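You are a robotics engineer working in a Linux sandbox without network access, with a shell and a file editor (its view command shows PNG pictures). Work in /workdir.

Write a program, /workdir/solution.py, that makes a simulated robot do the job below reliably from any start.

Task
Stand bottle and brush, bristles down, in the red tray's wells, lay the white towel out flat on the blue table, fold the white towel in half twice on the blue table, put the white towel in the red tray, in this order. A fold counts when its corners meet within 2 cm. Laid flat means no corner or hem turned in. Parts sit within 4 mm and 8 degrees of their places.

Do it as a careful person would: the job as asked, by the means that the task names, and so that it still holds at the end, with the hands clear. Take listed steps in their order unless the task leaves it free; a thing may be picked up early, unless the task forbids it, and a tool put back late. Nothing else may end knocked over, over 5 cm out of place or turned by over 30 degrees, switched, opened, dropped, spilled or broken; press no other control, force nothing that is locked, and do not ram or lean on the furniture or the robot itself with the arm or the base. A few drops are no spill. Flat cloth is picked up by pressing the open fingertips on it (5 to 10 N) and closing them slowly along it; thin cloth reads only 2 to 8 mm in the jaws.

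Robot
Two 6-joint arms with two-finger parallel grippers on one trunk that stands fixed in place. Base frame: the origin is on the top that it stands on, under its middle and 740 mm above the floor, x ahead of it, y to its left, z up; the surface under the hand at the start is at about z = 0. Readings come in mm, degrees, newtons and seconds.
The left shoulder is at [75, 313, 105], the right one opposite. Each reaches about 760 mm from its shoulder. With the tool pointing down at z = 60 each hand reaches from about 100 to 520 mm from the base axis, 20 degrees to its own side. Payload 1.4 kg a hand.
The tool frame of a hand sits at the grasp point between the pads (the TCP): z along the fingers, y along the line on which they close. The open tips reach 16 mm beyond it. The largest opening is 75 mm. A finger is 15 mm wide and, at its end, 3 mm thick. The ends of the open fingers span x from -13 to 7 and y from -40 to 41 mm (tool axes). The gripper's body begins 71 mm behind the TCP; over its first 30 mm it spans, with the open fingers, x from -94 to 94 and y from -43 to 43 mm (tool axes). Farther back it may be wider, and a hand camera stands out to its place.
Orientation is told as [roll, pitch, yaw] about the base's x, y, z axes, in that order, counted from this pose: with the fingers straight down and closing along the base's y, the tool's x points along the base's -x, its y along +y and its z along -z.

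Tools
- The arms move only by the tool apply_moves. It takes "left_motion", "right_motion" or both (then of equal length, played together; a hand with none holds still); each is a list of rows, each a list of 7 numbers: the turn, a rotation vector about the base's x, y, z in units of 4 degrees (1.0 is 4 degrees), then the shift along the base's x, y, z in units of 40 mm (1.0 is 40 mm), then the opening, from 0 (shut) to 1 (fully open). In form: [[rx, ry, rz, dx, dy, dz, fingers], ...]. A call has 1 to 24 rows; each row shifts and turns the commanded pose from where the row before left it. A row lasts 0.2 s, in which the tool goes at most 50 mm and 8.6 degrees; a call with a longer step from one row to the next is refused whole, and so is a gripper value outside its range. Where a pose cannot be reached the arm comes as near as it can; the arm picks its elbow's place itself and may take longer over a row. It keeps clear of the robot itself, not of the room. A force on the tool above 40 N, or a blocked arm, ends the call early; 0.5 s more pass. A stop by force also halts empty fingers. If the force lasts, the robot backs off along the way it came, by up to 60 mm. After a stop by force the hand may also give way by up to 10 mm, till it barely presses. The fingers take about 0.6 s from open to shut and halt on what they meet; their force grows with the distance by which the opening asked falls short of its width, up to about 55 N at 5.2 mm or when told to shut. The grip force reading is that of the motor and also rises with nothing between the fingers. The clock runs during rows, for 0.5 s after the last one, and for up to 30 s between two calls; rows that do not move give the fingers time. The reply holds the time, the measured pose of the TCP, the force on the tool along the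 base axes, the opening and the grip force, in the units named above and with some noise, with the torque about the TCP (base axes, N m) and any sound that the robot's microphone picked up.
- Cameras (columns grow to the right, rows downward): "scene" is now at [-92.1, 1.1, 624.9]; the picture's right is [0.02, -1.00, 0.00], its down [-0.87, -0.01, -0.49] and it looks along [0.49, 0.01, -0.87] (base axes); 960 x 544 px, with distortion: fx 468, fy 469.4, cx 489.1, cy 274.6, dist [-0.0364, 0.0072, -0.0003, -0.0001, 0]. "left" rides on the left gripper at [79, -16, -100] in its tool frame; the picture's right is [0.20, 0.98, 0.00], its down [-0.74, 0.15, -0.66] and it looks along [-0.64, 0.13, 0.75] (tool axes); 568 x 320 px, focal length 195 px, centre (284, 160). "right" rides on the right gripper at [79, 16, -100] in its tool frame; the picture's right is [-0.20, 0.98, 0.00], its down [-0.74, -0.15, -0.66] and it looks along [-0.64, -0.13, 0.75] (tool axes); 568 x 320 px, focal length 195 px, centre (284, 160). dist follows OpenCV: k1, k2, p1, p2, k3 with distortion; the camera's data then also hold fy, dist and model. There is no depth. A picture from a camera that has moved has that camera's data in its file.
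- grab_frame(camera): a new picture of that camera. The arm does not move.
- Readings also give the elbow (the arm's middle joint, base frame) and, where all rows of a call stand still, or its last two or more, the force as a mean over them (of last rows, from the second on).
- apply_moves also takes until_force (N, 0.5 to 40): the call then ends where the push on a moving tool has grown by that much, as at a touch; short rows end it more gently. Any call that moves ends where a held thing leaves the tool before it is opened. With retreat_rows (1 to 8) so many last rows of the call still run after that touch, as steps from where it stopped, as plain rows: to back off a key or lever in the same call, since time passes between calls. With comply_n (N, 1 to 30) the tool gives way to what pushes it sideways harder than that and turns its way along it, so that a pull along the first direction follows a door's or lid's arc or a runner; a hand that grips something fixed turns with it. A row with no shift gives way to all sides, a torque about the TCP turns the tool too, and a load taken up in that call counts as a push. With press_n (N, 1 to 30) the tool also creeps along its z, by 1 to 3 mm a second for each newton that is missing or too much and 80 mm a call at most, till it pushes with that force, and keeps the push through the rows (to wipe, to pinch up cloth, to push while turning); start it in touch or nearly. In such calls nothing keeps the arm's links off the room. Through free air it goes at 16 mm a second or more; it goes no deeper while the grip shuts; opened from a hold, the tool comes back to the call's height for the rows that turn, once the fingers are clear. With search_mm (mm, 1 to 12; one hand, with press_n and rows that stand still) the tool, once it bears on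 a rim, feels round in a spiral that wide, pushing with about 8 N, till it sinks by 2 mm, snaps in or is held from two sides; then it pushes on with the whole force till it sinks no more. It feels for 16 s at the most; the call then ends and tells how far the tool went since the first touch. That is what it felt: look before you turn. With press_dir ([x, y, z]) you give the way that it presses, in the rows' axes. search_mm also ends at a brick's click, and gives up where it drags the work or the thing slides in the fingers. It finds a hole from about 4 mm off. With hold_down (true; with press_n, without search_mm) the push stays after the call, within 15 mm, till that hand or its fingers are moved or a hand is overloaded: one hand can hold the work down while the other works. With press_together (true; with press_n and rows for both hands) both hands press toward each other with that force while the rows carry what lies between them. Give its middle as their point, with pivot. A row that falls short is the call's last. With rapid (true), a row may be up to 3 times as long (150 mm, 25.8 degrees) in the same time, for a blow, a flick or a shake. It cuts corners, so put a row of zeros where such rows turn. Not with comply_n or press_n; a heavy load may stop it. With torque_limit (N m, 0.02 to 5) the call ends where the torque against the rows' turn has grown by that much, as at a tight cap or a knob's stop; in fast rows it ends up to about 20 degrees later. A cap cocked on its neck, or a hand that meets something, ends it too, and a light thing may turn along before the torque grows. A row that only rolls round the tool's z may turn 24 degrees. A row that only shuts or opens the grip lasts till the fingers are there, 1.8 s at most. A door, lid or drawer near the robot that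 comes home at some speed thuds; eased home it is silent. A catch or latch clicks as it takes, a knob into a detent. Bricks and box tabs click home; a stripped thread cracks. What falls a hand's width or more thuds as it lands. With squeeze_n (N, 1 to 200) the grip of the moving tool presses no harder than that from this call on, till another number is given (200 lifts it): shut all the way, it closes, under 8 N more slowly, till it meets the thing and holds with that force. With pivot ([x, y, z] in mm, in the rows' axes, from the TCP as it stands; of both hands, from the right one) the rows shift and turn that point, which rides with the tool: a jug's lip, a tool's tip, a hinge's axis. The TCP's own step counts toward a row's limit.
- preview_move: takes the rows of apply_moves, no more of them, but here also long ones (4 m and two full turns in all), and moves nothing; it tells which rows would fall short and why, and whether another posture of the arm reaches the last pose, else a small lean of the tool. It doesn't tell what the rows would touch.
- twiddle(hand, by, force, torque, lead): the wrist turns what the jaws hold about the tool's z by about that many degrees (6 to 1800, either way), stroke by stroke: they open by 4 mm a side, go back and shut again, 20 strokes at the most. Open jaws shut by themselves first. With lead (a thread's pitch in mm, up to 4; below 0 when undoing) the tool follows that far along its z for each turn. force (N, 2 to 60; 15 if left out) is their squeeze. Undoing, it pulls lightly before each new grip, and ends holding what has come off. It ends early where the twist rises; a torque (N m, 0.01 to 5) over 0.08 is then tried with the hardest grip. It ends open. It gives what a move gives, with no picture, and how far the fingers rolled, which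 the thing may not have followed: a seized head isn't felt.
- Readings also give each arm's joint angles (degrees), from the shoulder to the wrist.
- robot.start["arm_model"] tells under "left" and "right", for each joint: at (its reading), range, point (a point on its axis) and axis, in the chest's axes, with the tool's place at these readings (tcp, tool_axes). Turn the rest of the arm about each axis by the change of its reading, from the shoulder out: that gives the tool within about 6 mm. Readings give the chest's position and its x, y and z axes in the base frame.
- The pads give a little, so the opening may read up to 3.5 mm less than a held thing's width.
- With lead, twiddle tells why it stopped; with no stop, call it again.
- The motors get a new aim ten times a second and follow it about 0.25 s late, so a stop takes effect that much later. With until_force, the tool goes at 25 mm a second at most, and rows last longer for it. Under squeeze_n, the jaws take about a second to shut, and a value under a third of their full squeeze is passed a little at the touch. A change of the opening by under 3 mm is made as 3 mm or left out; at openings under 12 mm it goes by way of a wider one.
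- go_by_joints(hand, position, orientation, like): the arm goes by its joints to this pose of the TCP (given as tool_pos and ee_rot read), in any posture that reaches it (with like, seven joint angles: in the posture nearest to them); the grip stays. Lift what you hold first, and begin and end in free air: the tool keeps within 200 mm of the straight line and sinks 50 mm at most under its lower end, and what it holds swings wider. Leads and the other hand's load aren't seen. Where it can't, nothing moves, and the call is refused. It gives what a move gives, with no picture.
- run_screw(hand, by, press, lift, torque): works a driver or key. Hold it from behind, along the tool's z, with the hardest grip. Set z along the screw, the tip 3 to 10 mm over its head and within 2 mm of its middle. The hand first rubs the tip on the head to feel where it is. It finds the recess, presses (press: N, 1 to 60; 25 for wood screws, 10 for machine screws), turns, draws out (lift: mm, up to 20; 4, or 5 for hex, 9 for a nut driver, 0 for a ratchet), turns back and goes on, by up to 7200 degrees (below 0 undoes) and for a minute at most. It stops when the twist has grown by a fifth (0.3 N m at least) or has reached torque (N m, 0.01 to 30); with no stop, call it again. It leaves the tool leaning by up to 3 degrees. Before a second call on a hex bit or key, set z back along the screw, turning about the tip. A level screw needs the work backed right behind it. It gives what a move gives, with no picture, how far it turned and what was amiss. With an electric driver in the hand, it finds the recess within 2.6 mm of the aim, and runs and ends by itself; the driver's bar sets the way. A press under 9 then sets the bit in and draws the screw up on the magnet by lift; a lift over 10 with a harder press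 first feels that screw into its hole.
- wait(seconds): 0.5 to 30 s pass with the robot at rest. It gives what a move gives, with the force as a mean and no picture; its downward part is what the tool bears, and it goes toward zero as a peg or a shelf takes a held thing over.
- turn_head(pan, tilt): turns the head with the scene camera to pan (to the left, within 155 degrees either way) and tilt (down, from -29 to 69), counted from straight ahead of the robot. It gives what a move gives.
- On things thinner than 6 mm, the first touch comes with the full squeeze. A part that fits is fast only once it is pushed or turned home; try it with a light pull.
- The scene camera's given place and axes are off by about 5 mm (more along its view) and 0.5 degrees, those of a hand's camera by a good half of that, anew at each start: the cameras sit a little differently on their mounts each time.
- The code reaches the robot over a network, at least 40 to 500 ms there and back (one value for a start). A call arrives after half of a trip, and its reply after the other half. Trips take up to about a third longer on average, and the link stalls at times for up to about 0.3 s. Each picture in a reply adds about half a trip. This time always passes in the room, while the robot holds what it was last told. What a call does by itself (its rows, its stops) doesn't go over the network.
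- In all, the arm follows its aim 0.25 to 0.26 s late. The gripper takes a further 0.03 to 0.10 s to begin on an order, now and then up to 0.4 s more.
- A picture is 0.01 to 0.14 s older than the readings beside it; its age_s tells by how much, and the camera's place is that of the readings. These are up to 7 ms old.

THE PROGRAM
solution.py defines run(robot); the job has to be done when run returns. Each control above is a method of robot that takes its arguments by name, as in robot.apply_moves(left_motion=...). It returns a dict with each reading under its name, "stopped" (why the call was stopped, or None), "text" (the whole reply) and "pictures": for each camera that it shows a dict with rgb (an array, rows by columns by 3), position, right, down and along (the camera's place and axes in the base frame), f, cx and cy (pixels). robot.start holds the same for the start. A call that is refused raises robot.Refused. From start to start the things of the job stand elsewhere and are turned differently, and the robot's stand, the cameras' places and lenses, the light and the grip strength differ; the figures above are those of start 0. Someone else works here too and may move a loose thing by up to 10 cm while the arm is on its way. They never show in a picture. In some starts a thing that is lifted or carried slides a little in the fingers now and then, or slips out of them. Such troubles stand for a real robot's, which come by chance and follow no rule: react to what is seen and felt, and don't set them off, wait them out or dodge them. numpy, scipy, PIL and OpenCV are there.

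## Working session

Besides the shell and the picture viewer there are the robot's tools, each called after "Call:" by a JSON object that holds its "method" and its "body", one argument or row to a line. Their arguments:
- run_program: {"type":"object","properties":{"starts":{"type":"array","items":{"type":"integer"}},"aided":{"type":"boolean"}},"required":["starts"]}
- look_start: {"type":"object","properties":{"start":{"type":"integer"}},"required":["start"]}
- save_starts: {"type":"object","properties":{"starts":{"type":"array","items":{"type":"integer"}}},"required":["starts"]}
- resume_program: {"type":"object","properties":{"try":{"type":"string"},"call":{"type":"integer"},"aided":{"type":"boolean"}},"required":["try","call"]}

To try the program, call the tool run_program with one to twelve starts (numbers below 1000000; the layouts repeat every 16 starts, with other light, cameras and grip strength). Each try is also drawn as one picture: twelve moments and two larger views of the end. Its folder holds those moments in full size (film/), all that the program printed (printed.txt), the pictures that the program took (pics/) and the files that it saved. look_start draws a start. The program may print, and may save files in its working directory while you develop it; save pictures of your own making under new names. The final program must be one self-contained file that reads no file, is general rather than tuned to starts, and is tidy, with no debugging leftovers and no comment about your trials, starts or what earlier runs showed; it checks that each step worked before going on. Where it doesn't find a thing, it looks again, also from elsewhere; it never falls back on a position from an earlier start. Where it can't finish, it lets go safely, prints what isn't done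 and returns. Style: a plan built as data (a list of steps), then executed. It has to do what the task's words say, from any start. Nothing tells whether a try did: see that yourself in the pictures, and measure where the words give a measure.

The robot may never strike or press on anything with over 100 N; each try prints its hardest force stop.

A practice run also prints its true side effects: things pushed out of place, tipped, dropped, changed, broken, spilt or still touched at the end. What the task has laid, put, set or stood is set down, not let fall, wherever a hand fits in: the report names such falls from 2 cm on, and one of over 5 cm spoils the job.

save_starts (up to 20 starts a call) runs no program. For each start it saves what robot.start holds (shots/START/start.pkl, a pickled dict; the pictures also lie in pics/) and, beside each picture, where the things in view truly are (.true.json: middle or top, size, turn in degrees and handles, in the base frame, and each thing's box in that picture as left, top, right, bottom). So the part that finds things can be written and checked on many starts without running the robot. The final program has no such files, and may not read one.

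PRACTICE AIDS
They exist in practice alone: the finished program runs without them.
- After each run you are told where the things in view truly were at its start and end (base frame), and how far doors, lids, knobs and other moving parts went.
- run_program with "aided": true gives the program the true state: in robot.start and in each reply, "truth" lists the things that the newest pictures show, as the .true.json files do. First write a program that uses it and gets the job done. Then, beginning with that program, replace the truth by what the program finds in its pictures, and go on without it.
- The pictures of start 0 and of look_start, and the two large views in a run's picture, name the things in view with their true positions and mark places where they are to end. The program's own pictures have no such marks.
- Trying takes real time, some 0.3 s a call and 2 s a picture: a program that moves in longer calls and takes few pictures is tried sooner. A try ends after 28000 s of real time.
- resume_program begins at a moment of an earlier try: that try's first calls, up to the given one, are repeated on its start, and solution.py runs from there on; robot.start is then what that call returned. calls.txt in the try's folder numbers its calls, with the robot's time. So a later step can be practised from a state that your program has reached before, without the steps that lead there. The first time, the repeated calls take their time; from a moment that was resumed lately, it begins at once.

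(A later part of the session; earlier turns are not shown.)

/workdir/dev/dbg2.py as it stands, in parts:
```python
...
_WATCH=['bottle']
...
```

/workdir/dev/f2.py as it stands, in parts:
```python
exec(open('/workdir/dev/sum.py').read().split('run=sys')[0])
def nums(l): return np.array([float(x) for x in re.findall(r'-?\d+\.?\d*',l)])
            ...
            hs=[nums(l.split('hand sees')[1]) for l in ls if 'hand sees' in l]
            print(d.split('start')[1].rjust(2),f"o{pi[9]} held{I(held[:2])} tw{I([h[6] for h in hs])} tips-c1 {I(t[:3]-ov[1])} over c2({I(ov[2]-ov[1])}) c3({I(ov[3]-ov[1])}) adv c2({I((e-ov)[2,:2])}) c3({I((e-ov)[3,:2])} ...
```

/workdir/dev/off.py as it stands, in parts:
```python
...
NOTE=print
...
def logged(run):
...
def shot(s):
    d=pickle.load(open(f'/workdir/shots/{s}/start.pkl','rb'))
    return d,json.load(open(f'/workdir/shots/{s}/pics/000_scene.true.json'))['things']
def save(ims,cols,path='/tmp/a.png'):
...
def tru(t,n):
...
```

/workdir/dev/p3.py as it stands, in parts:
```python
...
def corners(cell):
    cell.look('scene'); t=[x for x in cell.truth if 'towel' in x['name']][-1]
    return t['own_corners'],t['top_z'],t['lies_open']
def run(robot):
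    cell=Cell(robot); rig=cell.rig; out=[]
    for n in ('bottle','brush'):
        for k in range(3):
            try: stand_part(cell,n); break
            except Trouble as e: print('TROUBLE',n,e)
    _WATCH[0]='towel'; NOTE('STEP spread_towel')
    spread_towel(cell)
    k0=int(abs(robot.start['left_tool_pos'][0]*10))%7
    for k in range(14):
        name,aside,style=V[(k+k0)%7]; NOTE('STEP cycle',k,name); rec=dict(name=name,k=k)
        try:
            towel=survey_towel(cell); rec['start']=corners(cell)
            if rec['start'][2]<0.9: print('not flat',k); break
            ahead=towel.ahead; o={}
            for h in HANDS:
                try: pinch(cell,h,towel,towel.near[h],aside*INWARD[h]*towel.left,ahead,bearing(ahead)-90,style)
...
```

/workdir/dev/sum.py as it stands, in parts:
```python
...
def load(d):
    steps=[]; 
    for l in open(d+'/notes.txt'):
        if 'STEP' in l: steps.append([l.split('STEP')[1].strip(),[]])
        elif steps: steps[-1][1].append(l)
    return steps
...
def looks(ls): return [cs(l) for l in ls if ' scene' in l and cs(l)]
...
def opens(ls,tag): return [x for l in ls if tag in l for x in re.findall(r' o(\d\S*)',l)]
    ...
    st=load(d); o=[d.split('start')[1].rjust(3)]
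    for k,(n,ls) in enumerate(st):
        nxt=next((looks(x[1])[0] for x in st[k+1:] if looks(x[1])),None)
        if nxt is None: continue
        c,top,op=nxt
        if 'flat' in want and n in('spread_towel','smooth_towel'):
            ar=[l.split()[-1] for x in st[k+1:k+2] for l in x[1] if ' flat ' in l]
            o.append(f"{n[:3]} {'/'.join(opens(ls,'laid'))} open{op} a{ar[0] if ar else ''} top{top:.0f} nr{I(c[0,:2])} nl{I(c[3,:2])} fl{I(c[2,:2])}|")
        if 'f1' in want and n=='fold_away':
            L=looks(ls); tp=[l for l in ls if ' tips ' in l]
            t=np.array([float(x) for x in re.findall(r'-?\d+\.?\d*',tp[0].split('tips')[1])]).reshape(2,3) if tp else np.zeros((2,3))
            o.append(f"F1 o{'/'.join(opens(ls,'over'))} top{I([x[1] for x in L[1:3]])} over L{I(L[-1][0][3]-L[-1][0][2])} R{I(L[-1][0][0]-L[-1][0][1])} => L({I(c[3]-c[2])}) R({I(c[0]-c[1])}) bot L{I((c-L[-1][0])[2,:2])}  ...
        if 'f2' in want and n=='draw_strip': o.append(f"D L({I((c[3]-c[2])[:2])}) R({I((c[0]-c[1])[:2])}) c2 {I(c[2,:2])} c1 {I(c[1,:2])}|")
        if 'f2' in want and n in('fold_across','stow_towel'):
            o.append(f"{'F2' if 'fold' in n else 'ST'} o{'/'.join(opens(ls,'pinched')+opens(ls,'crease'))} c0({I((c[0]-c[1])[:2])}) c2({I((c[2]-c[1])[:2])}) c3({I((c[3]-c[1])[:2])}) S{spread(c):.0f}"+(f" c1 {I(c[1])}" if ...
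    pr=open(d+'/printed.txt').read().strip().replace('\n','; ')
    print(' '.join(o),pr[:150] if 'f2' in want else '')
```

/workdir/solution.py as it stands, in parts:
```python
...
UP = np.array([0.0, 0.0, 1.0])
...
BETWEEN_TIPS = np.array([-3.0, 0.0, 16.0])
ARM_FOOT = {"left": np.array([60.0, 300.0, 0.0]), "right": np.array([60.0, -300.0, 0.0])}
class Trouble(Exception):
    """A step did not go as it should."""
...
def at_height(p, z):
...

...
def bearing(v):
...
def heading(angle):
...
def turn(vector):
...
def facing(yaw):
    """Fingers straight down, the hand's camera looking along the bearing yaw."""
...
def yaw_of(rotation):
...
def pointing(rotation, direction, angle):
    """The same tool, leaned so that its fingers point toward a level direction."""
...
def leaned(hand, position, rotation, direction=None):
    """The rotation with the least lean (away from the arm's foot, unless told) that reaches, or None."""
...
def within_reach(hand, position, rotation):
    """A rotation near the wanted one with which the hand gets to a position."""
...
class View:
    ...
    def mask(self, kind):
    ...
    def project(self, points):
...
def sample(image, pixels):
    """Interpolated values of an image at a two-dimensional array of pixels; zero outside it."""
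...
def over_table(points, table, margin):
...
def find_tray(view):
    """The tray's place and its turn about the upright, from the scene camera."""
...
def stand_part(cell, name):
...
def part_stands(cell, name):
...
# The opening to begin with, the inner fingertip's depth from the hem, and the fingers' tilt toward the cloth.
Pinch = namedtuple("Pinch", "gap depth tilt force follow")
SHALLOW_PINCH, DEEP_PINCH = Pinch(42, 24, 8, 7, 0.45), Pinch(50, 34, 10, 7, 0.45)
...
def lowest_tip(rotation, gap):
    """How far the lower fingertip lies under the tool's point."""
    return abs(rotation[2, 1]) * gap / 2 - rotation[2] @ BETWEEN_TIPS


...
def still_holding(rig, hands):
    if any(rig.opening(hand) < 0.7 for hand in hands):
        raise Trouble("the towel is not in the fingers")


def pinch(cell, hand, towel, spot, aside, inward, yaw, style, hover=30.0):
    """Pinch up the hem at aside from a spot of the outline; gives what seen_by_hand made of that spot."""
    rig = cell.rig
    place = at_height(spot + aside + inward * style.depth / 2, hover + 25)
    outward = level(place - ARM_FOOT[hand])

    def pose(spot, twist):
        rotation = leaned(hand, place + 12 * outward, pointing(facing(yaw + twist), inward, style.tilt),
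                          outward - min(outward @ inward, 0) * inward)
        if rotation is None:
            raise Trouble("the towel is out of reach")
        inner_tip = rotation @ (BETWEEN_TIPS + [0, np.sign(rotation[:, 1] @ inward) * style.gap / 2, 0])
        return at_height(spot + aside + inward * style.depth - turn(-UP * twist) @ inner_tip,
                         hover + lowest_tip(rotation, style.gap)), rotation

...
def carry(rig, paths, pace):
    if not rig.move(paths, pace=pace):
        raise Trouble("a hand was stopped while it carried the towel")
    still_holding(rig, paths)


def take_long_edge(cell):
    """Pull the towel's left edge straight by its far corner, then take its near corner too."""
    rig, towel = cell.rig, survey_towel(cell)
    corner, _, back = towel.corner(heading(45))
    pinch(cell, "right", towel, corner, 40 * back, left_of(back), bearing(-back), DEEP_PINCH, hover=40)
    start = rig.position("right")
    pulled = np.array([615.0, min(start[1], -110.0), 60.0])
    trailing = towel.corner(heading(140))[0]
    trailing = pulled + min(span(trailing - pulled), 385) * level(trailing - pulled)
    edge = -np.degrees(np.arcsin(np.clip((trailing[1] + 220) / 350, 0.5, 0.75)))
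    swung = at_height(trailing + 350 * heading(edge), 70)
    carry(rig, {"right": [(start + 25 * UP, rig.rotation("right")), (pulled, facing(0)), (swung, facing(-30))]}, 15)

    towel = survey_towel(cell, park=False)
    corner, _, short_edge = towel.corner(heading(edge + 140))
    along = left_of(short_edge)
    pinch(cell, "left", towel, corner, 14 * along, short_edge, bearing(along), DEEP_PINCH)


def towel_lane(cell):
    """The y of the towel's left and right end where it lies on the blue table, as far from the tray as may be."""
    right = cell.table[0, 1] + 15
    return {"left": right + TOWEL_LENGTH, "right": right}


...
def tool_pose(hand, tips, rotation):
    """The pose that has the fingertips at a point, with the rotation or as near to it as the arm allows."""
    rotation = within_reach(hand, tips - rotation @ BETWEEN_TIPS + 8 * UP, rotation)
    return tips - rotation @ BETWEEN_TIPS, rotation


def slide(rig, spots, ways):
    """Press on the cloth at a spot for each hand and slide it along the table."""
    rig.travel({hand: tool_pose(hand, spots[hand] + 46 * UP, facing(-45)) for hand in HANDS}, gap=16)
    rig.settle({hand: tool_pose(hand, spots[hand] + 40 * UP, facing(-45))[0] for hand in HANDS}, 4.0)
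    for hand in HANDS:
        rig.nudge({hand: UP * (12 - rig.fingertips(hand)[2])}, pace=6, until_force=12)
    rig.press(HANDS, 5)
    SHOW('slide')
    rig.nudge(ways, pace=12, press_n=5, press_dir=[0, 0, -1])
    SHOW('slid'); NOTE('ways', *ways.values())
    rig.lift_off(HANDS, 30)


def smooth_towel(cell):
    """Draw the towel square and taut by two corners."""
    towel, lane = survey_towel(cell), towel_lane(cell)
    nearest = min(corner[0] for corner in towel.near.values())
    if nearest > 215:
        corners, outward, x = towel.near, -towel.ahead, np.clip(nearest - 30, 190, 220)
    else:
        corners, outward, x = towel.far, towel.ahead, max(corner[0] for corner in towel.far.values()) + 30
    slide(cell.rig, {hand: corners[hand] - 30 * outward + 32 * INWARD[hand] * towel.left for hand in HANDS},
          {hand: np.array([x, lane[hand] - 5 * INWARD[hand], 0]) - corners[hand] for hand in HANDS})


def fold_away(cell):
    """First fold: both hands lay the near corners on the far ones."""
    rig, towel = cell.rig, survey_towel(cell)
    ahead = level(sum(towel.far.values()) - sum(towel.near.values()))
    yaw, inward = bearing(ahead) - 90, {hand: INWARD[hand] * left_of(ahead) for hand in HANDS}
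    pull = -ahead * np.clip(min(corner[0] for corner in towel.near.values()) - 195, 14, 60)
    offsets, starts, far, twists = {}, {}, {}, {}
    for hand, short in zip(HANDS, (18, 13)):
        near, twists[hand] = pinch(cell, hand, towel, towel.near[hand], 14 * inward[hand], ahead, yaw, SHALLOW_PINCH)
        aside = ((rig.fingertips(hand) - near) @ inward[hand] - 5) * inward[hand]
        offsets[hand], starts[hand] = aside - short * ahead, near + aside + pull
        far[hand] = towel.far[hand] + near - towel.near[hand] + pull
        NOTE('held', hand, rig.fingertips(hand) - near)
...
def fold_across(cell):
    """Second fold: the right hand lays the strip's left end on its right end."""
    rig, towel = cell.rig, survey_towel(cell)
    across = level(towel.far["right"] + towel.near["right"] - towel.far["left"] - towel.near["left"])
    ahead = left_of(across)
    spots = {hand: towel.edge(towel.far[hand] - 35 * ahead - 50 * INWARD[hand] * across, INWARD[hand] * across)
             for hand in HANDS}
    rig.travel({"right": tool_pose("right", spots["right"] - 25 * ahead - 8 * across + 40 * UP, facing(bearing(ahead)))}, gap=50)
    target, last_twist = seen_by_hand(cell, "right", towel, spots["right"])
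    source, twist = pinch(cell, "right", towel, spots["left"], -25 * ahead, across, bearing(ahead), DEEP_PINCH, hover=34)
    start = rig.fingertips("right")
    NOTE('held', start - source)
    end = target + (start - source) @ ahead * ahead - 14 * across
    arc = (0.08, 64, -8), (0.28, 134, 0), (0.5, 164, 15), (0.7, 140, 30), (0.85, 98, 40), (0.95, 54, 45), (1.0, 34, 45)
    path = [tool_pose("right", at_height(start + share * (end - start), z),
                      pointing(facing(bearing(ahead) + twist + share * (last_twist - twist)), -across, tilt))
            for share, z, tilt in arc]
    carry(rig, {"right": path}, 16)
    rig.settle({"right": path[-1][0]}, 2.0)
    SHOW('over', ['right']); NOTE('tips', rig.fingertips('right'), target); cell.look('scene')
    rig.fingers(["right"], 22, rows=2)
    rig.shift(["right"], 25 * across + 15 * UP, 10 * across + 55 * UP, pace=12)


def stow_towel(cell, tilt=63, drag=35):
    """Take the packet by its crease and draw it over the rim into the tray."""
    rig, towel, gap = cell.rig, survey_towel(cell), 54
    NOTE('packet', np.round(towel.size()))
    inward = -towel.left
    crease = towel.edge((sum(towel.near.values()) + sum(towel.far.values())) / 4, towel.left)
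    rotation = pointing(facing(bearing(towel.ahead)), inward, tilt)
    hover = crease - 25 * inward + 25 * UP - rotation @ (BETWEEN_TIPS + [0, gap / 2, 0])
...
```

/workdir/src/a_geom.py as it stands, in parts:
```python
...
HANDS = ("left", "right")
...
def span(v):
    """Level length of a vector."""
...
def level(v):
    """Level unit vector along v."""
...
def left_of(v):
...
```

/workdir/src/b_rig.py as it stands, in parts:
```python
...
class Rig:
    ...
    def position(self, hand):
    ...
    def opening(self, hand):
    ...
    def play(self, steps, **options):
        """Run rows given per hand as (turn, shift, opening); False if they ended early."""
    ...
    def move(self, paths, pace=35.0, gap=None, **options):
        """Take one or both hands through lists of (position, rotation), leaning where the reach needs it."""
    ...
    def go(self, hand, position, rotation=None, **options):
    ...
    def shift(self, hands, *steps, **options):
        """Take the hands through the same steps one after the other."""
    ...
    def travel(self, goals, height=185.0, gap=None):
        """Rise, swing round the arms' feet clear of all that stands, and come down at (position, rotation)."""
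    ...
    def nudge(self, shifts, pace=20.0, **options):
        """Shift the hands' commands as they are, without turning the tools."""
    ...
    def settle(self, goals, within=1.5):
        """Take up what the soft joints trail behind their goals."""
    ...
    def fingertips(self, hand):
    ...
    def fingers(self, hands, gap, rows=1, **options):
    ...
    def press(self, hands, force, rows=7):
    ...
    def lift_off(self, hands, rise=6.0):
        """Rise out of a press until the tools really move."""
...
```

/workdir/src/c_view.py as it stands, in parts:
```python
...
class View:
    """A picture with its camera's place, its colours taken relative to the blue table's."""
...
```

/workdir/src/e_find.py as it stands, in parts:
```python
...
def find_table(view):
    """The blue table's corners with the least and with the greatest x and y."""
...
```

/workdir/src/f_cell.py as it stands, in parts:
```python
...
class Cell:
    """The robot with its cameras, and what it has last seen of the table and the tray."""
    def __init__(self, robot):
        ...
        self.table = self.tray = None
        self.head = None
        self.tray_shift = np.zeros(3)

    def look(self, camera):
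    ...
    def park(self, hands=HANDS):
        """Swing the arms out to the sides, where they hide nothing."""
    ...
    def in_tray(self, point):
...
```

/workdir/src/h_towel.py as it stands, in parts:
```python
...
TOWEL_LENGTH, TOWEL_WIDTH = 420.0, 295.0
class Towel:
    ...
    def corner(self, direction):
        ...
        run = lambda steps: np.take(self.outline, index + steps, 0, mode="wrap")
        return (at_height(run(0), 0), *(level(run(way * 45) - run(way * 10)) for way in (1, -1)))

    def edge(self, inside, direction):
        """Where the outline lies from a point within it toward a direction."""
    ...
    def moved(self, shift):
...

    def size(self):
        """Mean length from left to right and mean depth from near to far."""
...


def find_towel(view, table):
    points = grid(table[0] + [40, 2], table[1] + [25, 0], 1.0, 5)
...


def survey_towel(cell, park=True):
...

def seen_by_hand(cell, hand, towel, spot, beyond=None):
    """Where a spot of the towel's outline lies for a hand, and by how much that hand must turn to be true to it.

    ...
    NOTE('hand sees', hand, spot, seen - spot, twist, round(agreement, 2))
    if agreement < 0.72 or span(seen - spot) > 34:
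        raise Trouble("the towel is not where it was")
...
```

View /tmp/a.png

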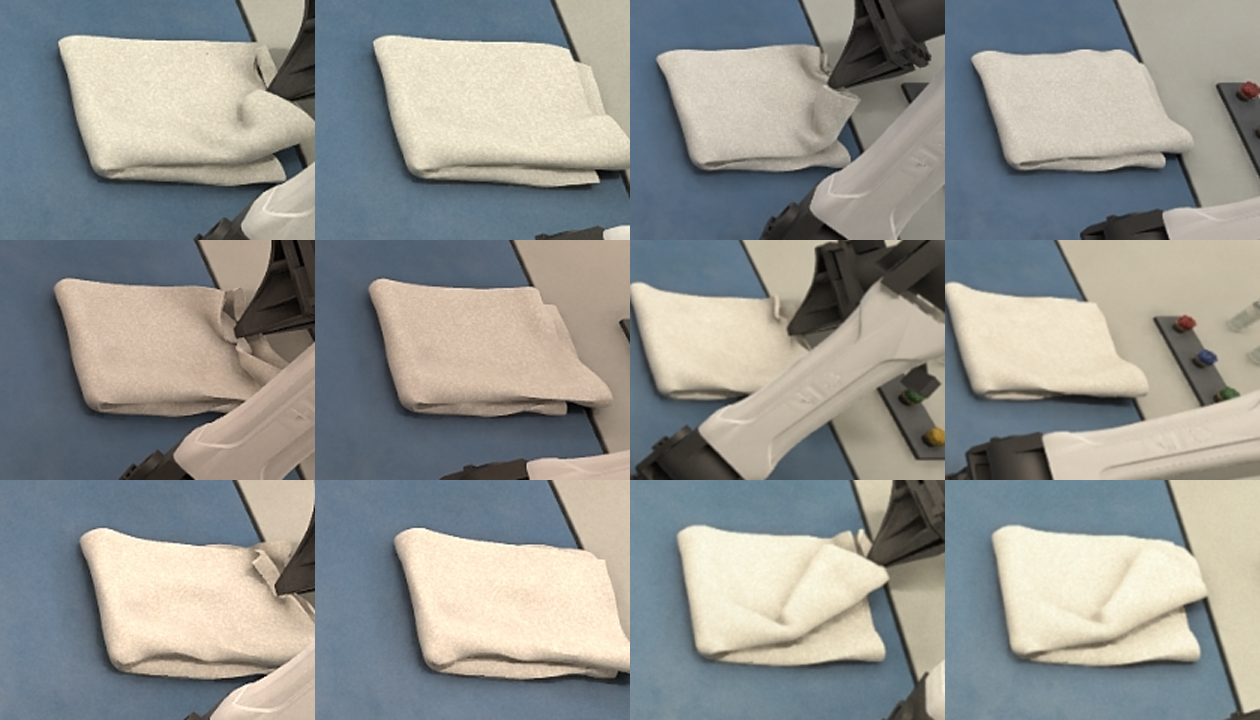

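```bash
cd /workdir && cat > /tmp/c.py <<'E'
exec(open('/workdir/dev/off.py').read())
import re
def I(v): return ','.join(str(int(round(x))) for x in np.ravel(v))
ims=[]
for s in (0,2,3,5,7,8,11,14,15):
    d=f'/workdir/runs/{sys.argv[1]}_start{s}'; L=logged(d)
    n=open(d+'/notes.txt').read().split('STEP fold_across')[1]
    tags=[a+'_scene' for a in re.findall(r'look (\d+) scene',n)[:3]]
    table=find_table(View(L['000_scene'][0]))
    T=[find_towel(View(L[t][0]),table) for t in tags]
    C=[np.array(tru(L[t][2],'towel')['own_corners']) for t in tags]
    strip=T[0]; across=level(strip.far['right']+strip.near['right']-strip.far['left']-strip.near['left']); ahead=left_of(across)
    mid=(strip.far['left']+strip.far['right'])/2
    o=f'{s:2d} '
    for t in T[1:]:
        o+=' crease '+I([(t.edge(mid-k*ahead+60*across,-across)-mid)@-across for k in (20,45,70,95,120)])
        o+=' far '+I([(t.edge(mid-50*ahead+k*across,ahead)-strip.edge(mid-50*ahead+k*across,ahead))@ahead for k in (30,80,130,170)])
    e=C[2]; print(o,'| c2',I((e[2]-e[1])[:2]),'c3',I((e[3]-e[1])[:2]),'c0',I((e[0]-e[1])[:2]),'e1L',I((C[0][3]-C[0][2])[:2]), 'c1 moved',I((e[1]-C[0][1])[:2]))
E
python3 /tmp/c.py 027
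```

```text
 0  crease -7,-9,-8,-11,-29 far 21,21,24,21 crease -7,-9,-8,-11,-29 far 19,19,22,19 | c2 7,-4 c3 -5,-32 c0 2,7 e1L -7,3 c1 moved 2,7
 2  crease -2,-5,-7,-10,-12 far 17,24,24,22 crease -2,-5,-7,-10,-11 far 14,17,18,12 | c2 22,6 c3 9,-17 c0 13,14 e1L -5,2 c1 moved 2,7
 3  crease -6,-6,-6,-7,-26 far 18,25,22,16 crease -5,-6,-5,-7,-27 far 18,22,20,16 | c2 10,-14 c3 10,-29 c0 10,0 e1L -2,-9 c1 moved 6,10
 5  crease -17,-17,-16,-16,-17 far 23,27,20,11 crease -17,-18,-16,-16,-17 far 23,25,16,9 | c2 3,14 c3 4,-34 c0 11,10 e1L -8,-1 c1 moved 2,9
 7  crease -7,-7,-6,-6,-8 far 16,5,3,1 crease -6,-6,-7,-6,-9 far 16,5,3,1 | c2 -18,-11 c3 -35,-21 c0 -9,5 e1L -27,-11 c1 moved 3,9
 8  crease -14,-12,-13,-11,-15 far 23,23,22,11 crease -13,-13,-12,-11,-14 far 23,23,23,13 | c2 14,0 c3 19,-10 c0 17,8 e1L 5,-11 c1 moved 3,5
11  crease -13,-13,-14,-12,-12 far 26,19,3,-2 crease -12,-13,-14,-10,-11 far 27,22,4,-2 | c2 -13,-22 c3 3,-29 c0 8,0 e1L 6,-12 c1 moved -3,3
14  crease -6,-5,-4,-5,-7 far 18,12,8,3 crease -6,-5,-4,-5,-7 far 17,9,8,5 | c2 -16,-10 c3 -27,-35 c0 -5,2 e1L -13,3 c1 moved 2,8
15  crease -2,-3,-4,-6,-7 far 20,17,10,2 crease -2,-3,-3,-6,-6 far 20,16,10,3 | c2 0,8 c3 -4,-16 c0 10,9 e1L -5,2 c1 moved 3,6
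```

```bash
cd /workdir && cat > /tmp/v.py <<'E'
import cv2,numpy as np,re
ims=[]
for s,k in ((11,0),(14,1)):
    d=f'/workdir/runs/028_start{s}/'
    n=open(d+'notes.txt').read().split(f'STEP cycle {k} ')[1].split('STEP')
    ls=re.findall(r'look (\d+) scene +(.*)',n[0]); nx=re.findall(r'look (\d+) scene +(.*)',n[1])[0]
    for a,b in (ls[3],nx): print(b)
    ims+=[cv2.imread(f'{d}{a}_scene.png')[130:430,460:820] for a,b in (ls[3],nx)]
cv2.imwrite('/tmp/a.png',np.hstack(ims))
E
python3 /tmp/v.py
```

```text
[[185, -506, 328], [165, -504, 27], [191, -91, 24], [188, -85, 306]] top 328.0 open 0.1
[[516, -486, 7], [279, -491, 3], [271, -80, 3], [497, -66, 10]] top 17.0 open 0.91
[[234, -413, 327], [195, -408, 42], [191, 2, 29], [221, 12, 310]] top 334.0 open 0.09
[[521, -398, 5], [289, -390, 3], [296, 24, 3], [529, 24, 8]] top 15.0 open 0.91
```

View /tmp/a.png

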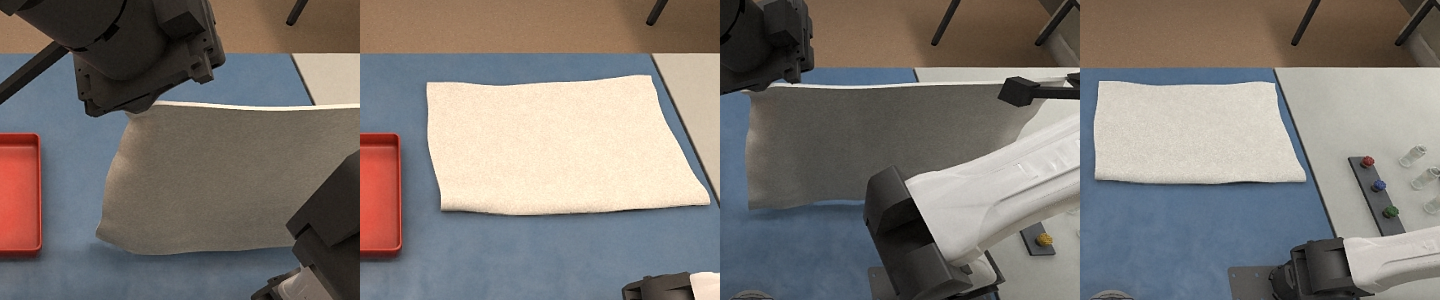

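```bash
cd /workdir && cat > /tmp/c.py <<'E'
exec(open('/workdir/dev/off.py').read())
import re
rows=[]
for d in sorted(glob.glob('/workdir/runs/02[678]_start*')):
    L=logged(d); table=find_table(View(L['000_scene'][0])); seen=set()
    for tag,(p,n,t) in L.items():
        if 'scene' not in tag or n['left_tool_pos'][1]<500 or n['right_tool_pos'][1]>-650: continue
        x=tru(t,'towel')
        if x['lies_open']<0.8 or str(x['own_corners']) in seen: continue
        seen.add(str(x['own_corners']))
        T=find_towel(View(p),table)
        l=[span(r['left']-r['right']) for r in (T.near,T.far)]; w=[span(T.far[h]-T.near[h]) for h in HANDS]
        dg=[span(T.far[a]-T.near[b]) for a,b in (HANDS,HANDS[::-1])]
        rows.append((x['lies_open'],x['top_z'],T.area/420/295,*l,*w,*dg))
R=np.array(rows); good=(R[:,0]>=0.995)&(R[:,1]<=12)
np.set_printoptions(precision=3)
print(good.sum(),'min',R[good].min(0),'\nmax',R[good].max(0))
f=lambda R:np.c_[abs(R[:,3]-R[:,4]),abs(R[:,5]-R[:,6]),abs(R[:,7]-R[:,8]),R[:,5:7].min(1)/R[:,3:5].max(1)*420]
print(f(R[good]).max(0),f(R[good]).min(0))
for r,q in zip(R[~good],f(R[~good])): print(r[:3],r[3:].round(),q.round())
E
python3 /tmp/c.py
python3 - <<'E'
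import pickle,glob,numpy as np
for d in sorted(glob.glob('/workdir/runs/02[2-8]_start*')):
    try: L=pickle.load(open(d+'/log.pkl','rb'))
    except Exception: continue
    first={}
    for tag,c,p,n,t in L:
        for x in t or []:
            if any(k in x['name'] for k in ('bottle','brush','tray')) and 'centre' in x:
                k=x['name']; v=np.array(x['centre'])
                if k in first and np.hypot(*(v-first[k])[:2])>8 and abs(v[2]-first[k][2])<1 and ('tray' in k or first[k][0]>380): print(d[-14:],tag,k,first[k],v)
                first[k]=v
E
```

```text
31 min [  1.      7.      0.966 410.321 405.026 287.251 291.744 502.314 504.318] 
max [  1.     12.      1.028 425.002 424.145 304.158 306.008 522.439 522.563]
[ 16.561  12.409  12.534 302.671] [  0.105   0.274   0.064 285.934]
[ 0.95  26.     0.946] [415. 405. 288. 298. 509. 499.] [  9.   9.  10. 292.]
[ 1.    23.     0.982] [405. 409. 274. 296. 505. 488.] [  4.  23.  17. 281.]
[ 0.96 28.    0.93] [402. 416. 260. 298. 510. 478.] [ 14.  38.  32. 262.]
[ 0.98  24.     0.973] [422. 387. 298. 295. 492. 510.] [ 35.   3.  18. 293.]
[ 0.92  28.     0.902] [422. 412. 271. 265. 498. 492.] [ 10.   6.   6. 264.]
[ 1.    13.     1.013] [412. 419. 306. 298. 504. 523.] [  7.   8.  19. 298.]
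[ 1.    15.     1.012] [419. 420. 298. 303. 510. 522.] [  1.   6.  12. 298.]
[ 0.91 17.    0.89] [419. 423. 256. 269. 495. 497.] [  4.  14.   2. 254.]
[ 0.86  22.     0.855] [424. 429. 255. 266. 497. 503.] [  5.  12.   6. 249.]
[0.99  9.    1.003] [417. 416. 294. 298. 512. 510.] [  1.   4.   2. 296.]
[ 0.91  15.     0.913] [417. 423. 269. 268. 497. 500.] [  6.   1.   2. 266.]
[ 0.85  21.     0.877] [413. 420. 263. 253. 488. 492.] [  7.  10.   4. 253.]
ns/028_start11 005 green spotter bottle [423. 243.  62.] [415. 244.  62.]
```

```bash
cd /workdir && cp -r src src_028 && python3 - <<'E'
p='src/h_towel.py'; s=open(p).read()
s=s.replace("level(run(way * 45) - run(way * 10))","level(run(way * 110) - run(way * 20))")
a=s.index('    def size(self):'); b=s.index('def find_towel')
s=s[:a]+'''    def lengths(self):
        """From left to right, at the near and at the far edge."""
        return np.array([span(row["left"] - row["right"]) for row in (self.near, self.far)])

    def depths(self):
        """From near to far, at the left and at the right end."""
        return np.array([span(self.far[hand] - self.near[hand]) for hand in HANDS])

    def is_flat(self):
        """A turned-in corner or hem, or a ruck, shortens a side or takes from the area."""
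        return (self.area > 0.957 * TOWEL_LENGTH * TOWEL_WIDTH and max(np.ptp(self.lengths()), np.ptp(self.depths())) < 20
                and 0.95 < self.depths().min() / self.lengths().max() * TOWEL_LENGTH / TOWEL_WIDTH < 1.1)


'''+s[b:]
s=s.replace('''def seen_by_hand(cell''','''def still_there(cell, towel):
    """Make sure that the bare table does not show where the towel lay."""
    view, middle = cell.look("scene"), towel.outline.mean(0)
    inside = towel.outline[None] + 9 * np.array([level(middle - point) for point in towel.outline])
    bare = sample(view.mask("table") * (1 - view.mask("white")) * (view.light > -0.35), view.project(inside))
    NOTE('still there', round(float(bare.mean()), 3))
    if bare.mean() > 0.12:
        raise Trouble("the towel has been moved")


def seen_by_hand(cell''')
s=s.replace('''    if agreement < 0.72 or span(seen - spot) > 34:''','''    if agreement < 0.72:''')
open(p,'w').write(s)

p='src/b_rig.py'; s=open(p).read()
s+='''
    def withdraw(self, hands):
        """Open the fingers where they are and rise."""
        self.fingers(hands, 50, rows=2, squeeze_n=200)
        self.shift(hands, 70 * UP, pace=20)
''' if 'def withdraw' not in s else ''
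open(p,'w').write(s)
E
cat > src/i_cloth.py <<'E'
# ---------------------------------------------------------------- handling the towel

# The opening to begin with, the inner fingertip's depth from the hem, the fingers' tilt toward the cloth, the push.
Pinch = namedtuple("Pinch", "gap depth tilt force")
FINE_PINCH, MIDDLING_PINCH, DEEP_PINCH = Pinch(32, 17, 10, 4), Pinch(42, 27, 9, 5), Pinch(50, 34, 10, 7)
INWARD = {"left": -1, "right": 1}


def lowest_tip(rotation, gap):
    """How far the lower fingertip lies under the tool's point."""
    return abs(rotation[2, 1]) * gap / 2 - rotation[2] @ BETWEEN_TIPS


def tool_pose(hand, tips, rotation):
    """The pose that has the fingertips at a point, with the rotation or as near to it as the arm allows."""
    rotation = within_reach(hand, tips - rotation @ BETWEEN_TIPS + 8 * UP, rotation)
    return tips - rotation @ BETWEEN_TIPS, rotation


def touch_down(rig, hand, force):
    rig.nudge({hand: UP * (lowest_tip(rig.rotation(hand), rig.gap[hand]) + 5 - rig.position(hand)[2])},
              pace=6, until_force=12)
    rig.press([hand], force)
    if rig.position(hand)[2] - lowest_tip(rig.rotation(hand), rig.gap[hand]) > 26:
        raise Trouble("the fingers have not come down to the table")


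def still_holding(rig, hands):
    if any(rig.opening(hand) < 0.7 for hand in hands):
        raise Trouble("the towel is not in the fingers")


def pinch(cell, hand, towel, spot, aside, inward, yaw, style, hover=30.0, trust=40.0):
    """Pinch up the hem at aside from a spot of the outline; gives what seen_by_hand made of that spot.

    The hand's own sighting moves the spot by trust at most.
    """
    rig = cell.rig
    place = at_height(spot + aside + inward * style.depth / 2, hover + 25)
    outward = level(place - ARM_FOOT[hand])

    def pose(spot, twist):
        rotation = leaned(hand, place + 12 * outward, pointing(facing(yaw + twist), inward, style.tilt),
                          outward - min(outward @ inward, 0) * inward)
        if rotation is None:
            raise Trouble("the towel is out of reach")
        inner_tip = rotation @ (BETWEEN_TIPS + [0, np.sign(rotation[:, 1] @ inward) * style.gap / 2, 0])
        return at_height(spot + aside + inward * style.depth - turn(-UP * twist) @ inner_tip,
                         hover + lowest_tip(rotation, style.gap)), rotation

    rig.travel({hand: pose(spot, 0)}, gap=style.gap)
    rig.settle({hand: pose(spot, 0)[0]}, 4.0)
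    if all(rig.gap.values()):
        still_there(cell, towel)
    seen, twist = seen_by_hand(cell, hand, towel, spot)
    spot = spot + level(seen - spot) * min(span(seen - spot), trust)
    rig.go(hand, *pose(spot, twist), pace=20)
    rig.settle({hand: pose(spot, twist)[0]}, 1.5)
    touch_down(rig, hand, style.force)
    SHOW('pressed', [hand])
    count, still = int(style.gap / 8), (0 * UP, 0 * UP)
    closing = [(0 * UP, inward * 0.45 * style.gap / count, style.gap * (1 - row / count)) for row in range(1, count + 1)]
    rig.play({hand: [(*still, style.gap)] * 2 + closing + [(*still, 0)] * 3},
             press_n=style.force, press_dir=[0, 0, -1], squeeze_n=200)
    rig.fingers([hand], 0)
    rig.lift_off([hand])
    SHOW('pinched', [hand])
    still_holding(rig, [hand])
    return spot, twist


def carry(rig, paths, pace):
    if not rig.move(paths, pace=pace):
        raise Trouble("a hand was stopped while it carried the towel")
    still_holding(rig, paths)


def slide(cell, towel, spots, ways):
    """Press on the cloth at a spot for each hand and slide it along the table."""
    rig, hovers = cell.rig, {}
    for hand in HANDS:
        farther = max(spots[hand], spots[hand] + ways[hand], key=lambda spot: span(spot - ARM_FOOT[hand]))
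        hovers[hand] = tool_pose(hand, spots[hand] + 40 * UP, tool_pose(hand, farther + 40 * UP, facing(-45))[1])
    rig.travel(hovers, gap=16)
    rig.settle({hand: hovers[hand][0] for hand in HANDS}, 4.0)
    still_there(cell, towel)
    for hand in HANDS:
        rig.nudge({hand: UP * (12 - rig.fingertips(hand)[2])}, pace=6, until_force=12)
    rig.press(HANDS, 5)
    SHOW('slide')
    rig.nudge(ways, pace=12, press_n=5, press_dir=[0, 0, -1])
    SHOW('slid'); NOTE('ways', *ways.values())
    rig.lift_off(HANDS)
    rig.shift(HANDS, 40 * UP, pace=20)


def towel_lane(cell):
    """The y of the towel's left and right end where it lies on the blue table, as far from the tray as may be."""
    right = cell.table[0, 1] + 18
    return {"left": right + TOWEL_LENGTH, "right": right}


def nearest_hem(y):
    """The least x at which the right hand can still work at a hem."""
    return max(172.0, ARM_FOOT["right"][0] + np.sqrt(max(150 ** 2 - (y - ARM_FOOT["right"][1]) ** 2, 0)))


# ---------------------------------------------------------------- laying it flat

def take_long_edge(cell, towel):
    """Pull the towel's left edge straight by its far corner, then take its near corner too."""
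    rig = cell.rig
    corner, _, back = towel.corner(heading(45))
    pinch(cell, "right", towel, corner, 40 * back, left_of(back), bearing(-back), DEEP_PINCH, hover=40, trust=12)
    start = rig.position("right")
    pulled = np.array([615.0, min(start[1], -110.0), 60.0])
    trailing = towel.corner(heading(140))[0]
    trailing = pulled + min(span(trailing - pulled), 385) * level(trailing - pulled)
    edge = -np.degrees(np.arcsin(np.clip((trailing[1] + 220) / 350, 0.5, 0.75)))
    swung = at_height(trailing + 350 * heading(edge), 70)
    carry(rig, {"right": [(start + 25 * UP, rig.rotation("right")), (pulled, facing(0)), (swung, facing(-30))]}, 15)

    for _ in range(5):
        cell.park(["left"])
        towel = survey_towel(cell, park=False)
        corner, _, short_edge = towel.corner(heading(edge + 140))
        crowding = corner[1] + 45 - cell.in_tray([0, -165, 0])[1]
        if crowding > 0:
            carry(rig, {"right": [(rig.position("right") + heading(-62) * (1.6 * crowding + 15), facing(-30))]}, 15)
            continue
        try:
            pinch(cell, "left", towel, corner, 14 * left_of(short_edge), short_edge, bearing(short_edge) + 90, DEEP_PINCH)
            return
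        except Trouble:
            rig.withdraw(["left"])
    raise Trouble("the towel's second corner could not be taken")


def take_near_corners(cell, towel, ahead):
    """Pinch both near corners; gives for each hand where it saw its corner, and its twist."""
    sightings = {}
    for hand in HANDS:
        for style in (FINE_PINCH, MIDDLING_PINCH):
            try:
                sightings[hand] = pinch(cell, hand, towel, towel.near[hand], 13 * INWARD[hand] * left_of(ahead), ahead,
                                        bearing(ahead) - 90, style)
                break
            except Trouble:
                if cell.rig.gap[hand] or style is MIDDLING_PINCH:
                    raise
                cell.rig.withdraw([hand])
    return sightings


def lay_towel(cell, margins, lag):
    """Hang the towel up by the held edge and lay it down away from the robot, the left hand behind by lag."""
    rig, lane = cell.rig, towel_lane(cell)
    rows = {hand: lane[hand] + INWARD[hand] * margins[hand] for hand in HANDS}
    nearest = next(x for x in range(185, 300, 5)
                   if leaned("right", np.array([x, rows["right"], 325]), facing(-90)) is not None)
    hung = {"left": np.array([nearest - lag, rows["left"], 325]), "right": np.array([nearest, rows["right"], 325])}

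    held = {hand: rig.position(hand) for hand in HANDS}
    yaws = {hand: yaw_of(rig.rotation(hand)) for hand in HANDS}
    first, last = (points["right"] - points["left"] for points in (held, hung))
    centre, goal = held["left"] + first / 2, np.array([340, hung["left"][1] + last[1] / 2, 325])
    paths = {hand: [] for hand in HANDS}
    for share in np.arange(1, 9) / 8:
        half = heading(bearing(first) * (1 - share) + bearing(last) * share) \
            * (span(first) * (1 - share) + span(last) * share) / 2
        point = centre + (goal - centre) * [share, share, share ** 0.6]
        for hand in HANDS:
            paths[hand].append((point + INWARD[hand] * half, facing(yaws[hand] * (1 - share) - 90 * share)))
    carry(rig, paths, 25)

    def poses(*stations):
        return {hand: [(at_height(hung[hand] + [x, 0, 0], z), facing(-90)) for x, z in stations] for hand in HANDS}

    carry(rig, poses((0, 325)), 25)
    cell.look('scene')
    carry(rig, poses((14, 300), (57, 250), (138, 158), (212, 78), (260, 42), (310, 34)), 16)
    SHOW('laid')
    rig.fingers(HANDS, 45, rows=2)
    rig.shift(HANDS, [22, 0, 5], 70 * UP, pace=14)


def smooth_towel(cell, towel):
    """Draw the towel square and taut by two corners."""
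    lane, nearest = towel_lane(cell), min(corner[0] for corner in towel.near.values())
    if nearest > nearest_hem(lane["right"]) + 12:
        corners, outward, x = towel.near, -towel.ahead, np.clip(nearest - 35, nearest_hem(lane["right"]), 220)
    else:
        corners, outward, x = towel.far, towel.ahead, min(max(corner[0] for corner in towel.far.values()) + 25, 525)
    slide(cell, towel, {hand: corners[hand] - 30 * outward + 32 * INWARD[hand] * towel.left for hand in HANDS},
          {hand: np.array([x, lane[hand] - 4 * INWARD[hand], 0]) - corners[hand] for hand in HANDS})


def flatten_towel(cell):
    """Spread a crumpled towel; smooth one that is laid out, or turn it over where smoothing was not enough."""
    towel = survey_towel(cell)
    if towel.area < 0.78 * TOWEL_LENGTH * TOWEL_WIDTH or towel.lengths().min() < 0.8 * TOWEL_LENGTH:
        take_long_edge(cell, towel)
        lay_towel(cell, {"left": 18, "right": 36}, 55 if cell.rig.opening("left") > 3.9 else 12)
        cell.smoothed = False
    elif towel.is_flat() or not cell.smoothed:
        smooth_towel(cell, towel)
        cell.smoothed = True
    else:
        take_near_corners(cell, towel, towel.ahead)
        lay_towel(cell, {"left": 12, "right": 12}, 5)
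        cell.smoothed = False


def towel_lies_flat(cell):
    """Flat, all on the blue table, and with room for a hand between it and the tray."""
    towel = survey_towel(cell)
    NOTE('flat', towel.lengths(), towel.depths(), towel.is_flat(), round(towel.area / TOWEL_LENGTH / TOWEL_WIDTH, 3))
    return towel.is_flat() and over_table(towel.outline, cell.table, 1).all() and abs(bearing(towel.ahead)) < 5 \
        and towel.near["left"][1] < cell.in_tray([0, -165, 0])[1] - 18


# ---------------------------------------------------------------- folding and stowing it

def fold_away(cell):
    """First fold: both hands lay the near corners on the far ones.

    The upper layer is laid a little to the right, for it comes out longer on the inside of the second fold.
    """
    rig, towel = cell.rig, survey_towel(cell)
    ahead = level(sum(towel.far.values()) - sum(towel.near.values()))
    room = min(towel.near["right"][0] - nearest_hem(towel.near["right"][1]), towel.near["left"][0] - 160)
    pull = -ahead * np.clip(room, 8, 85)
    offsets, starts, far, twists = {}, {}, {}, {}
    for hand, (near, twists[hand]) in take_near_corners(cell, towel, ahead).items():
        short, tuck = {"left": (15, 1), "right": (13, -11)}[hand]
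        inward = INWARD[hand] * left_of(ahead)
        aside = ((rig.fingertips(hand) - near) @ inward + tuck) * inward
        offsets[hand], starts[hand] = aside - short * ahead, near + aside + pull
        far[hand] = towel.far[hand] + near - towel.near[hand] + pull
        NOTE('held', hand, rig.fingertips(hand) - near)
    cell.look('scene')

    def arc(*stations):
        return {hand: [tool_pose(hand, at_height(starts[hand] + share * (far[hand] + offsets[hand] - starts[hand]), z),
                                 facing(bearing(ahead) - 90 + twists[hand])) for share, z in stations] for hand in HANDS}

    carry(rig, arc((0.0, 16)), 8)
    SHOW('pulled'); cell.look('scene')
    carry(rig, arc((0.08, 49), (0.28, 99), (0.5, 119), (0.7, 100), (0.82, 66), (0.86, 42)), 16)
    for hand in HANDS:
        far[hand], twists[hand] = seen_by_hand(cell, hand, towel.moved(pull), towel.far[hand] + pull, beyond=ahead)
    carry(rig, arc((0.95, 32), (1.0, 20)), 10)
    rig.settle({hand: poses[0][0] for hand, poses in arc((1.0, 19)).items()}, 2.0)
    SHOW('over'); NOTE('tips', rig.fingertips('left'), rig.fingertips('right')); cell.look('left'); cell.look('right'); cell.look('scene')
    rig.play({hand: [(0 * UP, 4 * ahead, gap) for gap in (14, 28)] for hand in HANDS})
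    rig.shift(HANDS, 14 * ahead + 6 * UP, 70 * UP, pace=12)


def folded_to(cell, length, depth):
    """Whether the towel's outline is no larger than that of a true fold, nor much smaller."""
    towel = survey_towel(cell)
    NOTE('size', towel.lengths(), towel.depths())
    excess = np.r_[towel.lengths() - length, towel.depths() - depth]
    return bool(np.all((excess > -30) & (excess < 30)))


def draw_strip(cell):
    """Slide the folded strip in line with the tray, with room for a hand between them."""
    towel, lane = survey_towel(cell), towel_lane(cell)
    length, back = towel.lengths().mean(), towel.depths().mean() / 2 - 38
    ends = {hand: (towel.near[hand] + towel.far[hand]) / 2 for hand in HANDS}
    goals = {hand: np.array([cell.tray[0][0] - 3, lane["right"] + length * (hand == "left"), 0]) for hand in HANDS}
    along = level(ends["left"] - ends["right"])
    spots = {hand: ends[hand] + 60 * INWARD[hand] * along + back * left_of(along) for hand in HANDS}
    slide(cell, towel, spots, {hand: goals[hand] + [-back, 60 * INWARD[hand], 0] - spots[hand] for hand in HANDS})


def strip_in_line(cell):
    towel = survey_towel(cell)
    ends = {hand: (towel.near[hand] + towel.far[hand]) / 2 for hand in HANDS}
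    NOTE('in line', *ends.values())
    return all(abs(end[0] - cell.tray[0][0]) < 24 for end in ends.values()) \
        and ends["left"][1] < cell.in_tray([0, -165, 0])[1] - 36 and over_table(towel.outline, cell.table, 0).all()


def fold_across(cell):
    """Second fold: the right hand lays the strip's left end on its right end."""
    rig, towel = cell.rig, survey_towel(cell)
    across = level(towel.far["right"] + towel.near["right"] - towel.far["left"] - towel.near["left"])
    ahead = left_of(across)
    grip = VARIANT[0]
    spots = {hand: towel.edge(towel.far[hand] - 25 * ahead - 50 * INWARD[hand] * across, INWARD[hand] * across)
             for hand in HANDS}
    aside = (25 - grip) * ahead

    def pose(tips, twist, tilt):
        return tool_pose("right", tips, pointing(facing(bearing(ahead) + twist), -across, tilt))

    rig.travel({"right": pose(spots["right"] + aside - 8 * across + 45 * UP, 0, 40)}, gap=60)
    target, last_twist = seen_by_hand(cell, "right", towel, spots["right"])
    source, twist = pinch(cell, "right", towel, spots["left"], aside, across, bearing(ahead), MIDDLING_PINCH, hover=34)
    start = rig.fingertips("right")
    NOTE('held', start - source); cell.look('scene'); NOTE('grip', grip)
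    end = target + ((start - source) @ ahead) * ahead - 14 * across
    arc = (0.08, 64, -8), (0.28, 134, 0), (0.5, 164, 15), (0.7, 140, 30), (0.85, 94, 40), (0.95, 50, 40), (1.0, 30, 40)
    path = [pose(at_height(start + share * (end - start), z), twist + share * (last_twist - twist), tilt)
            for share, z, tilt in arc]
    carry(rig, {"right": path}, 16)
    rig.settle({"right": path[-1][0]}, 2.0)
    SHOW('over', ['right']); NOTE('tips', rig.fingertips('right'), target); cell.look('right'); cell.look('scene')
    rig.fingers(["right"], 22, rows=2)
    rig.shift(["right"], 25 * across + 15 * UP, 10 * across + 55 * UP, pace=12)


def stow_towel(cell):
    """Take the packet by its crease and draw it over the rim into the tray."""
    rig, towel, gap = cell.rig, survey_towel(cell), 54
    inward = -towel.left
    crease = towel.edge((sum(towel.near.values()) + sum(towel.far.values())) / 4, towel.left)
    rotation = pointing(facing(bearing(towel.ahead)), inward, 63)
    hover = crease - 25 * inward + 25 * UP - rotation @ (BETWEEN_TIPS + [0, gap / 2, 0])
    rig.travel({"left": (hover, rotation)}, gap=gap)
    rig.settle({"left": hover}, 2.5)
    still_there(cell, towel)
    touch_down(rig, "left", 4)
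    rig.nudge({"left": 37 * inward}, pace=7.5, press_n=4, press_dir=[0, 0, -1])
    SHOW('under', ['left'])
    for gap in (40, 26):
        rig.fingers(["left"], gap)
        rig.nudge({"left": -4 * UP})
    rig.fingers(["left"], 0, rows=2)
    rig.lift_off(["left"])
    SHOW('crease', ['left'])
    still_holding(rig, ["left"])

    def pose(y, z, tilt):
        return cell.in_tray([0, y, z]) + cell.tray_shift, pointing(facing(0), heading(-90), tilt)

    first = at_height(rig.position("left") - 30 * inward, 60), pointing(facing(0), inward, 50)
    carry(rig, {"left": [first, pose(-250, 80, 35), pose(-210, 105, 35), pose(-130, 105, 35)]}, 14)
    carry(rig, {"left": [pose(-35, 95, 35), pose(15, 72, 15), pose(47, 46, 0)]}, 14)
    SHOW('stowed', ['left']); cell.look('scene')
    rig.fingers(["left"], 40)
    rig.shift(["left"], 90 * UP + 8 * inward, pace=15)


def towel_in_tray(cell):
    towel = survey_towel(cell)
    outline = (towel.outline - cell.tray[0]) @ cell.tray[1]
    NOTE('in tray', outline.min(0), outline.max(0))
    return bool(np.all((outline[:, :2] > [-110, -172]) & (outline[:, :2] < [125, 110])))


E
cat > src/z_plan.py <<'E'
# ---------------------------------------------------------------- the plan

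Step = namedtuple("Step", "name act worked tries")
PLAN = [
    Step("stand the bottle in its well",
         lambda cell: stand_part(cell, "bottle"), lambda cell: part_stands(cell, "bottle"), 5),
    Step("stand the brush in its well",
         lambda cell: stand_part(cell, "brush"), lambda cell: part_stands(cell, "brush"), 5),
    Step("lay the towel out flat", flatten_towel, towel_lies_flat, 8),
    Step("fold the towel in half", fold_away, lambda cell: folded_to(cell, TOWEL_LENGTH, TOWEL_WIDTH / 2), 3),
    Step("draw the folded towel in line with the tray", draw_strip, strip_in_line, 3),
    Step("fold the towel in half again", fold_across, lambda cell: folded_to(cell, TOWEL_LENGTH / 2, TOWEL_WIDTH / 2), 3),
    Step("put the towel in the tray", stow_towel, towel_in_tray, 3),
]


def let_go(cell):
    """Set down whatever the hands hold, and take them away."""
    rig = cell.rig
    for hand in HANDS:
        if rig.gap[hand] == 0 and rig.opening(hand) > 0.7:
            rig.go(hand, at_height(rig.position(hand), 40), pace=10, until_force=12)
    rig.withdraw(HANDS)


def carry_out(cell, step):
    for _ in range(step.tries):
        try:
            NOTE('STEP', step.act.__name__); _WATCH[0] = step.name.split()[2] if 'stand' in step.name else 'towel'
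            step.act(cell)
        except (Trouble, cell.robot.Refused) as trouble:
            print(f"{step.name}: {trouble}"); SHOW('trouble')
            let_go(cell)
        try:
            if step.worked(cell):
                return True
            print('check failed:', step.name)
        except Trouble as trouble:
            print(f"{step.name}: {trouble}")
    return False


def run(robot):
    cell = Cell(robot)
    for index, step in enumerate(PLAN):
        if not carry_out(cell, step):
            print("Not done:", "; ".join(left.name for left in PLAN[index:]))
            break
    NOTE('STEP end'); cell.look('scene')
E
sed -i 's/        self.head = None/        self.head = None\n        self.smoothed = False/' src/f_cell.py
cat > dev/p4.py <<'E'
VARIANT=[25]
_run=run
def run(robot):
    VARIANT[0]=(22,40)[int(abs(robot.start['left_tool_pos'][0]*10))%2]
    _run(robot)
E
cat > dev/mk.sh <<'E'
#!/bin/bash
cd /workdir; cat src/[a-z]_*.py dev/dbg2.py dev/$1.py > solution.py; python3 -m pyflakes solution.py 2>/dev/null | head; python3 -c "import ast;ast.parse(open('solution.py').read())"; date
E
python3 - <<'E'
p='/workdir/dev/sum.py'; s=open(p).read()
a=s.index("    for k,(n,ls) in enumerate(st):"); b=s.index("        if 'f2' in want and n=='draw_strip'")
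s=s[:a]+'''    for k,(n,ls) in enumerate(st):
        if n in('<lambda>','end') or not looks(ls): continue
        c,top,op=looks(ls)[-1]
        if 'flat' in want and n=='flatten_towel':
            ar=[l.split()[-2:] for l in ls if ' flat ' in l]
            o.append(f"{'lay' if any('laid' in l for l in ls) else 'smo' if any('slid' in l for l in ls) else '???'} {'/'.join(opens(ls,'laid'))} open{op} {ar[0][0][0] if ar else ''} top{top:.0f} nr{I(c[0,:2])} nl{I(c[3,:2])}|")
        if 'f1' in want and n=='fold_away' and any(' over ' in l for l in ls):
            L=looks(ls); ov=L[-2][0]; lean=re.findall(r'\\[[^]]*\\]',[l for l in ls if ' over' in l][0])[1]
            o.append(f"F1 o{'/'.join(opens(ls,'over'))} over L{I(ov[3]-ov[2])} R{I(ov[0]-ov[1])} => L({I(c[3]-c[2])}) R({I(c[0]-c[1])}) bot L{I((c-ov)[2,:2])} R{I((c-ov)[1,:2])} lean {I(ast.literal_eval(lean)[:2])}|")
'''+s[b:]
s=s.replace("""o.append(f"{'F2' if""","""o.append(''.join('g'+l.split()[-1]+' ' for l in ls if ' grip ' in l)+f"{'F2' if""").replace("pr[:150]","pr[:300]")
open(p,'w').write(s)
E
grep -n "ROUND_WELL\|SQUARE_WELL" src/d_shapes.py; bash dev/mk.sh p4; python3 - <<'E'
exec(open('/workdir/dev/off.py').read())
import re
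SHOW=print
d='/workdir/runs/027_start0'; L=logged(d); table=find_table(View(L['000_scene'][0]))
tag=sorted(L)[-1]; v=View(L[tag][0]); T=find_towel(v,table); tr=find_tray(v); o=(T.outline-tr[0])@tr[1]; print(o.min(0),o.max(0),tr)
E
```

```text
77:ROUND_WELL, SQUARE_WELL = np.array([-44.8, 131.0, 4.0]), np.array([44.9, 131.0, 4.0])
81:              ring(21.9, 29.6, ROUND_WELL), rectangle(19.1, 15.1, 23.8, SQUARE_WELL))
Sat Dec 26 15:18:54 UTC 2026
[ -80.9 -156.4    5. ] [95.1 92.   5. ] (array([268.3, 205.6,   0. ]), array([[ 1., -0.,  0.],
       [ 0.,  1.,  0.],
       [ 0.,  0.,  1.]]))
```

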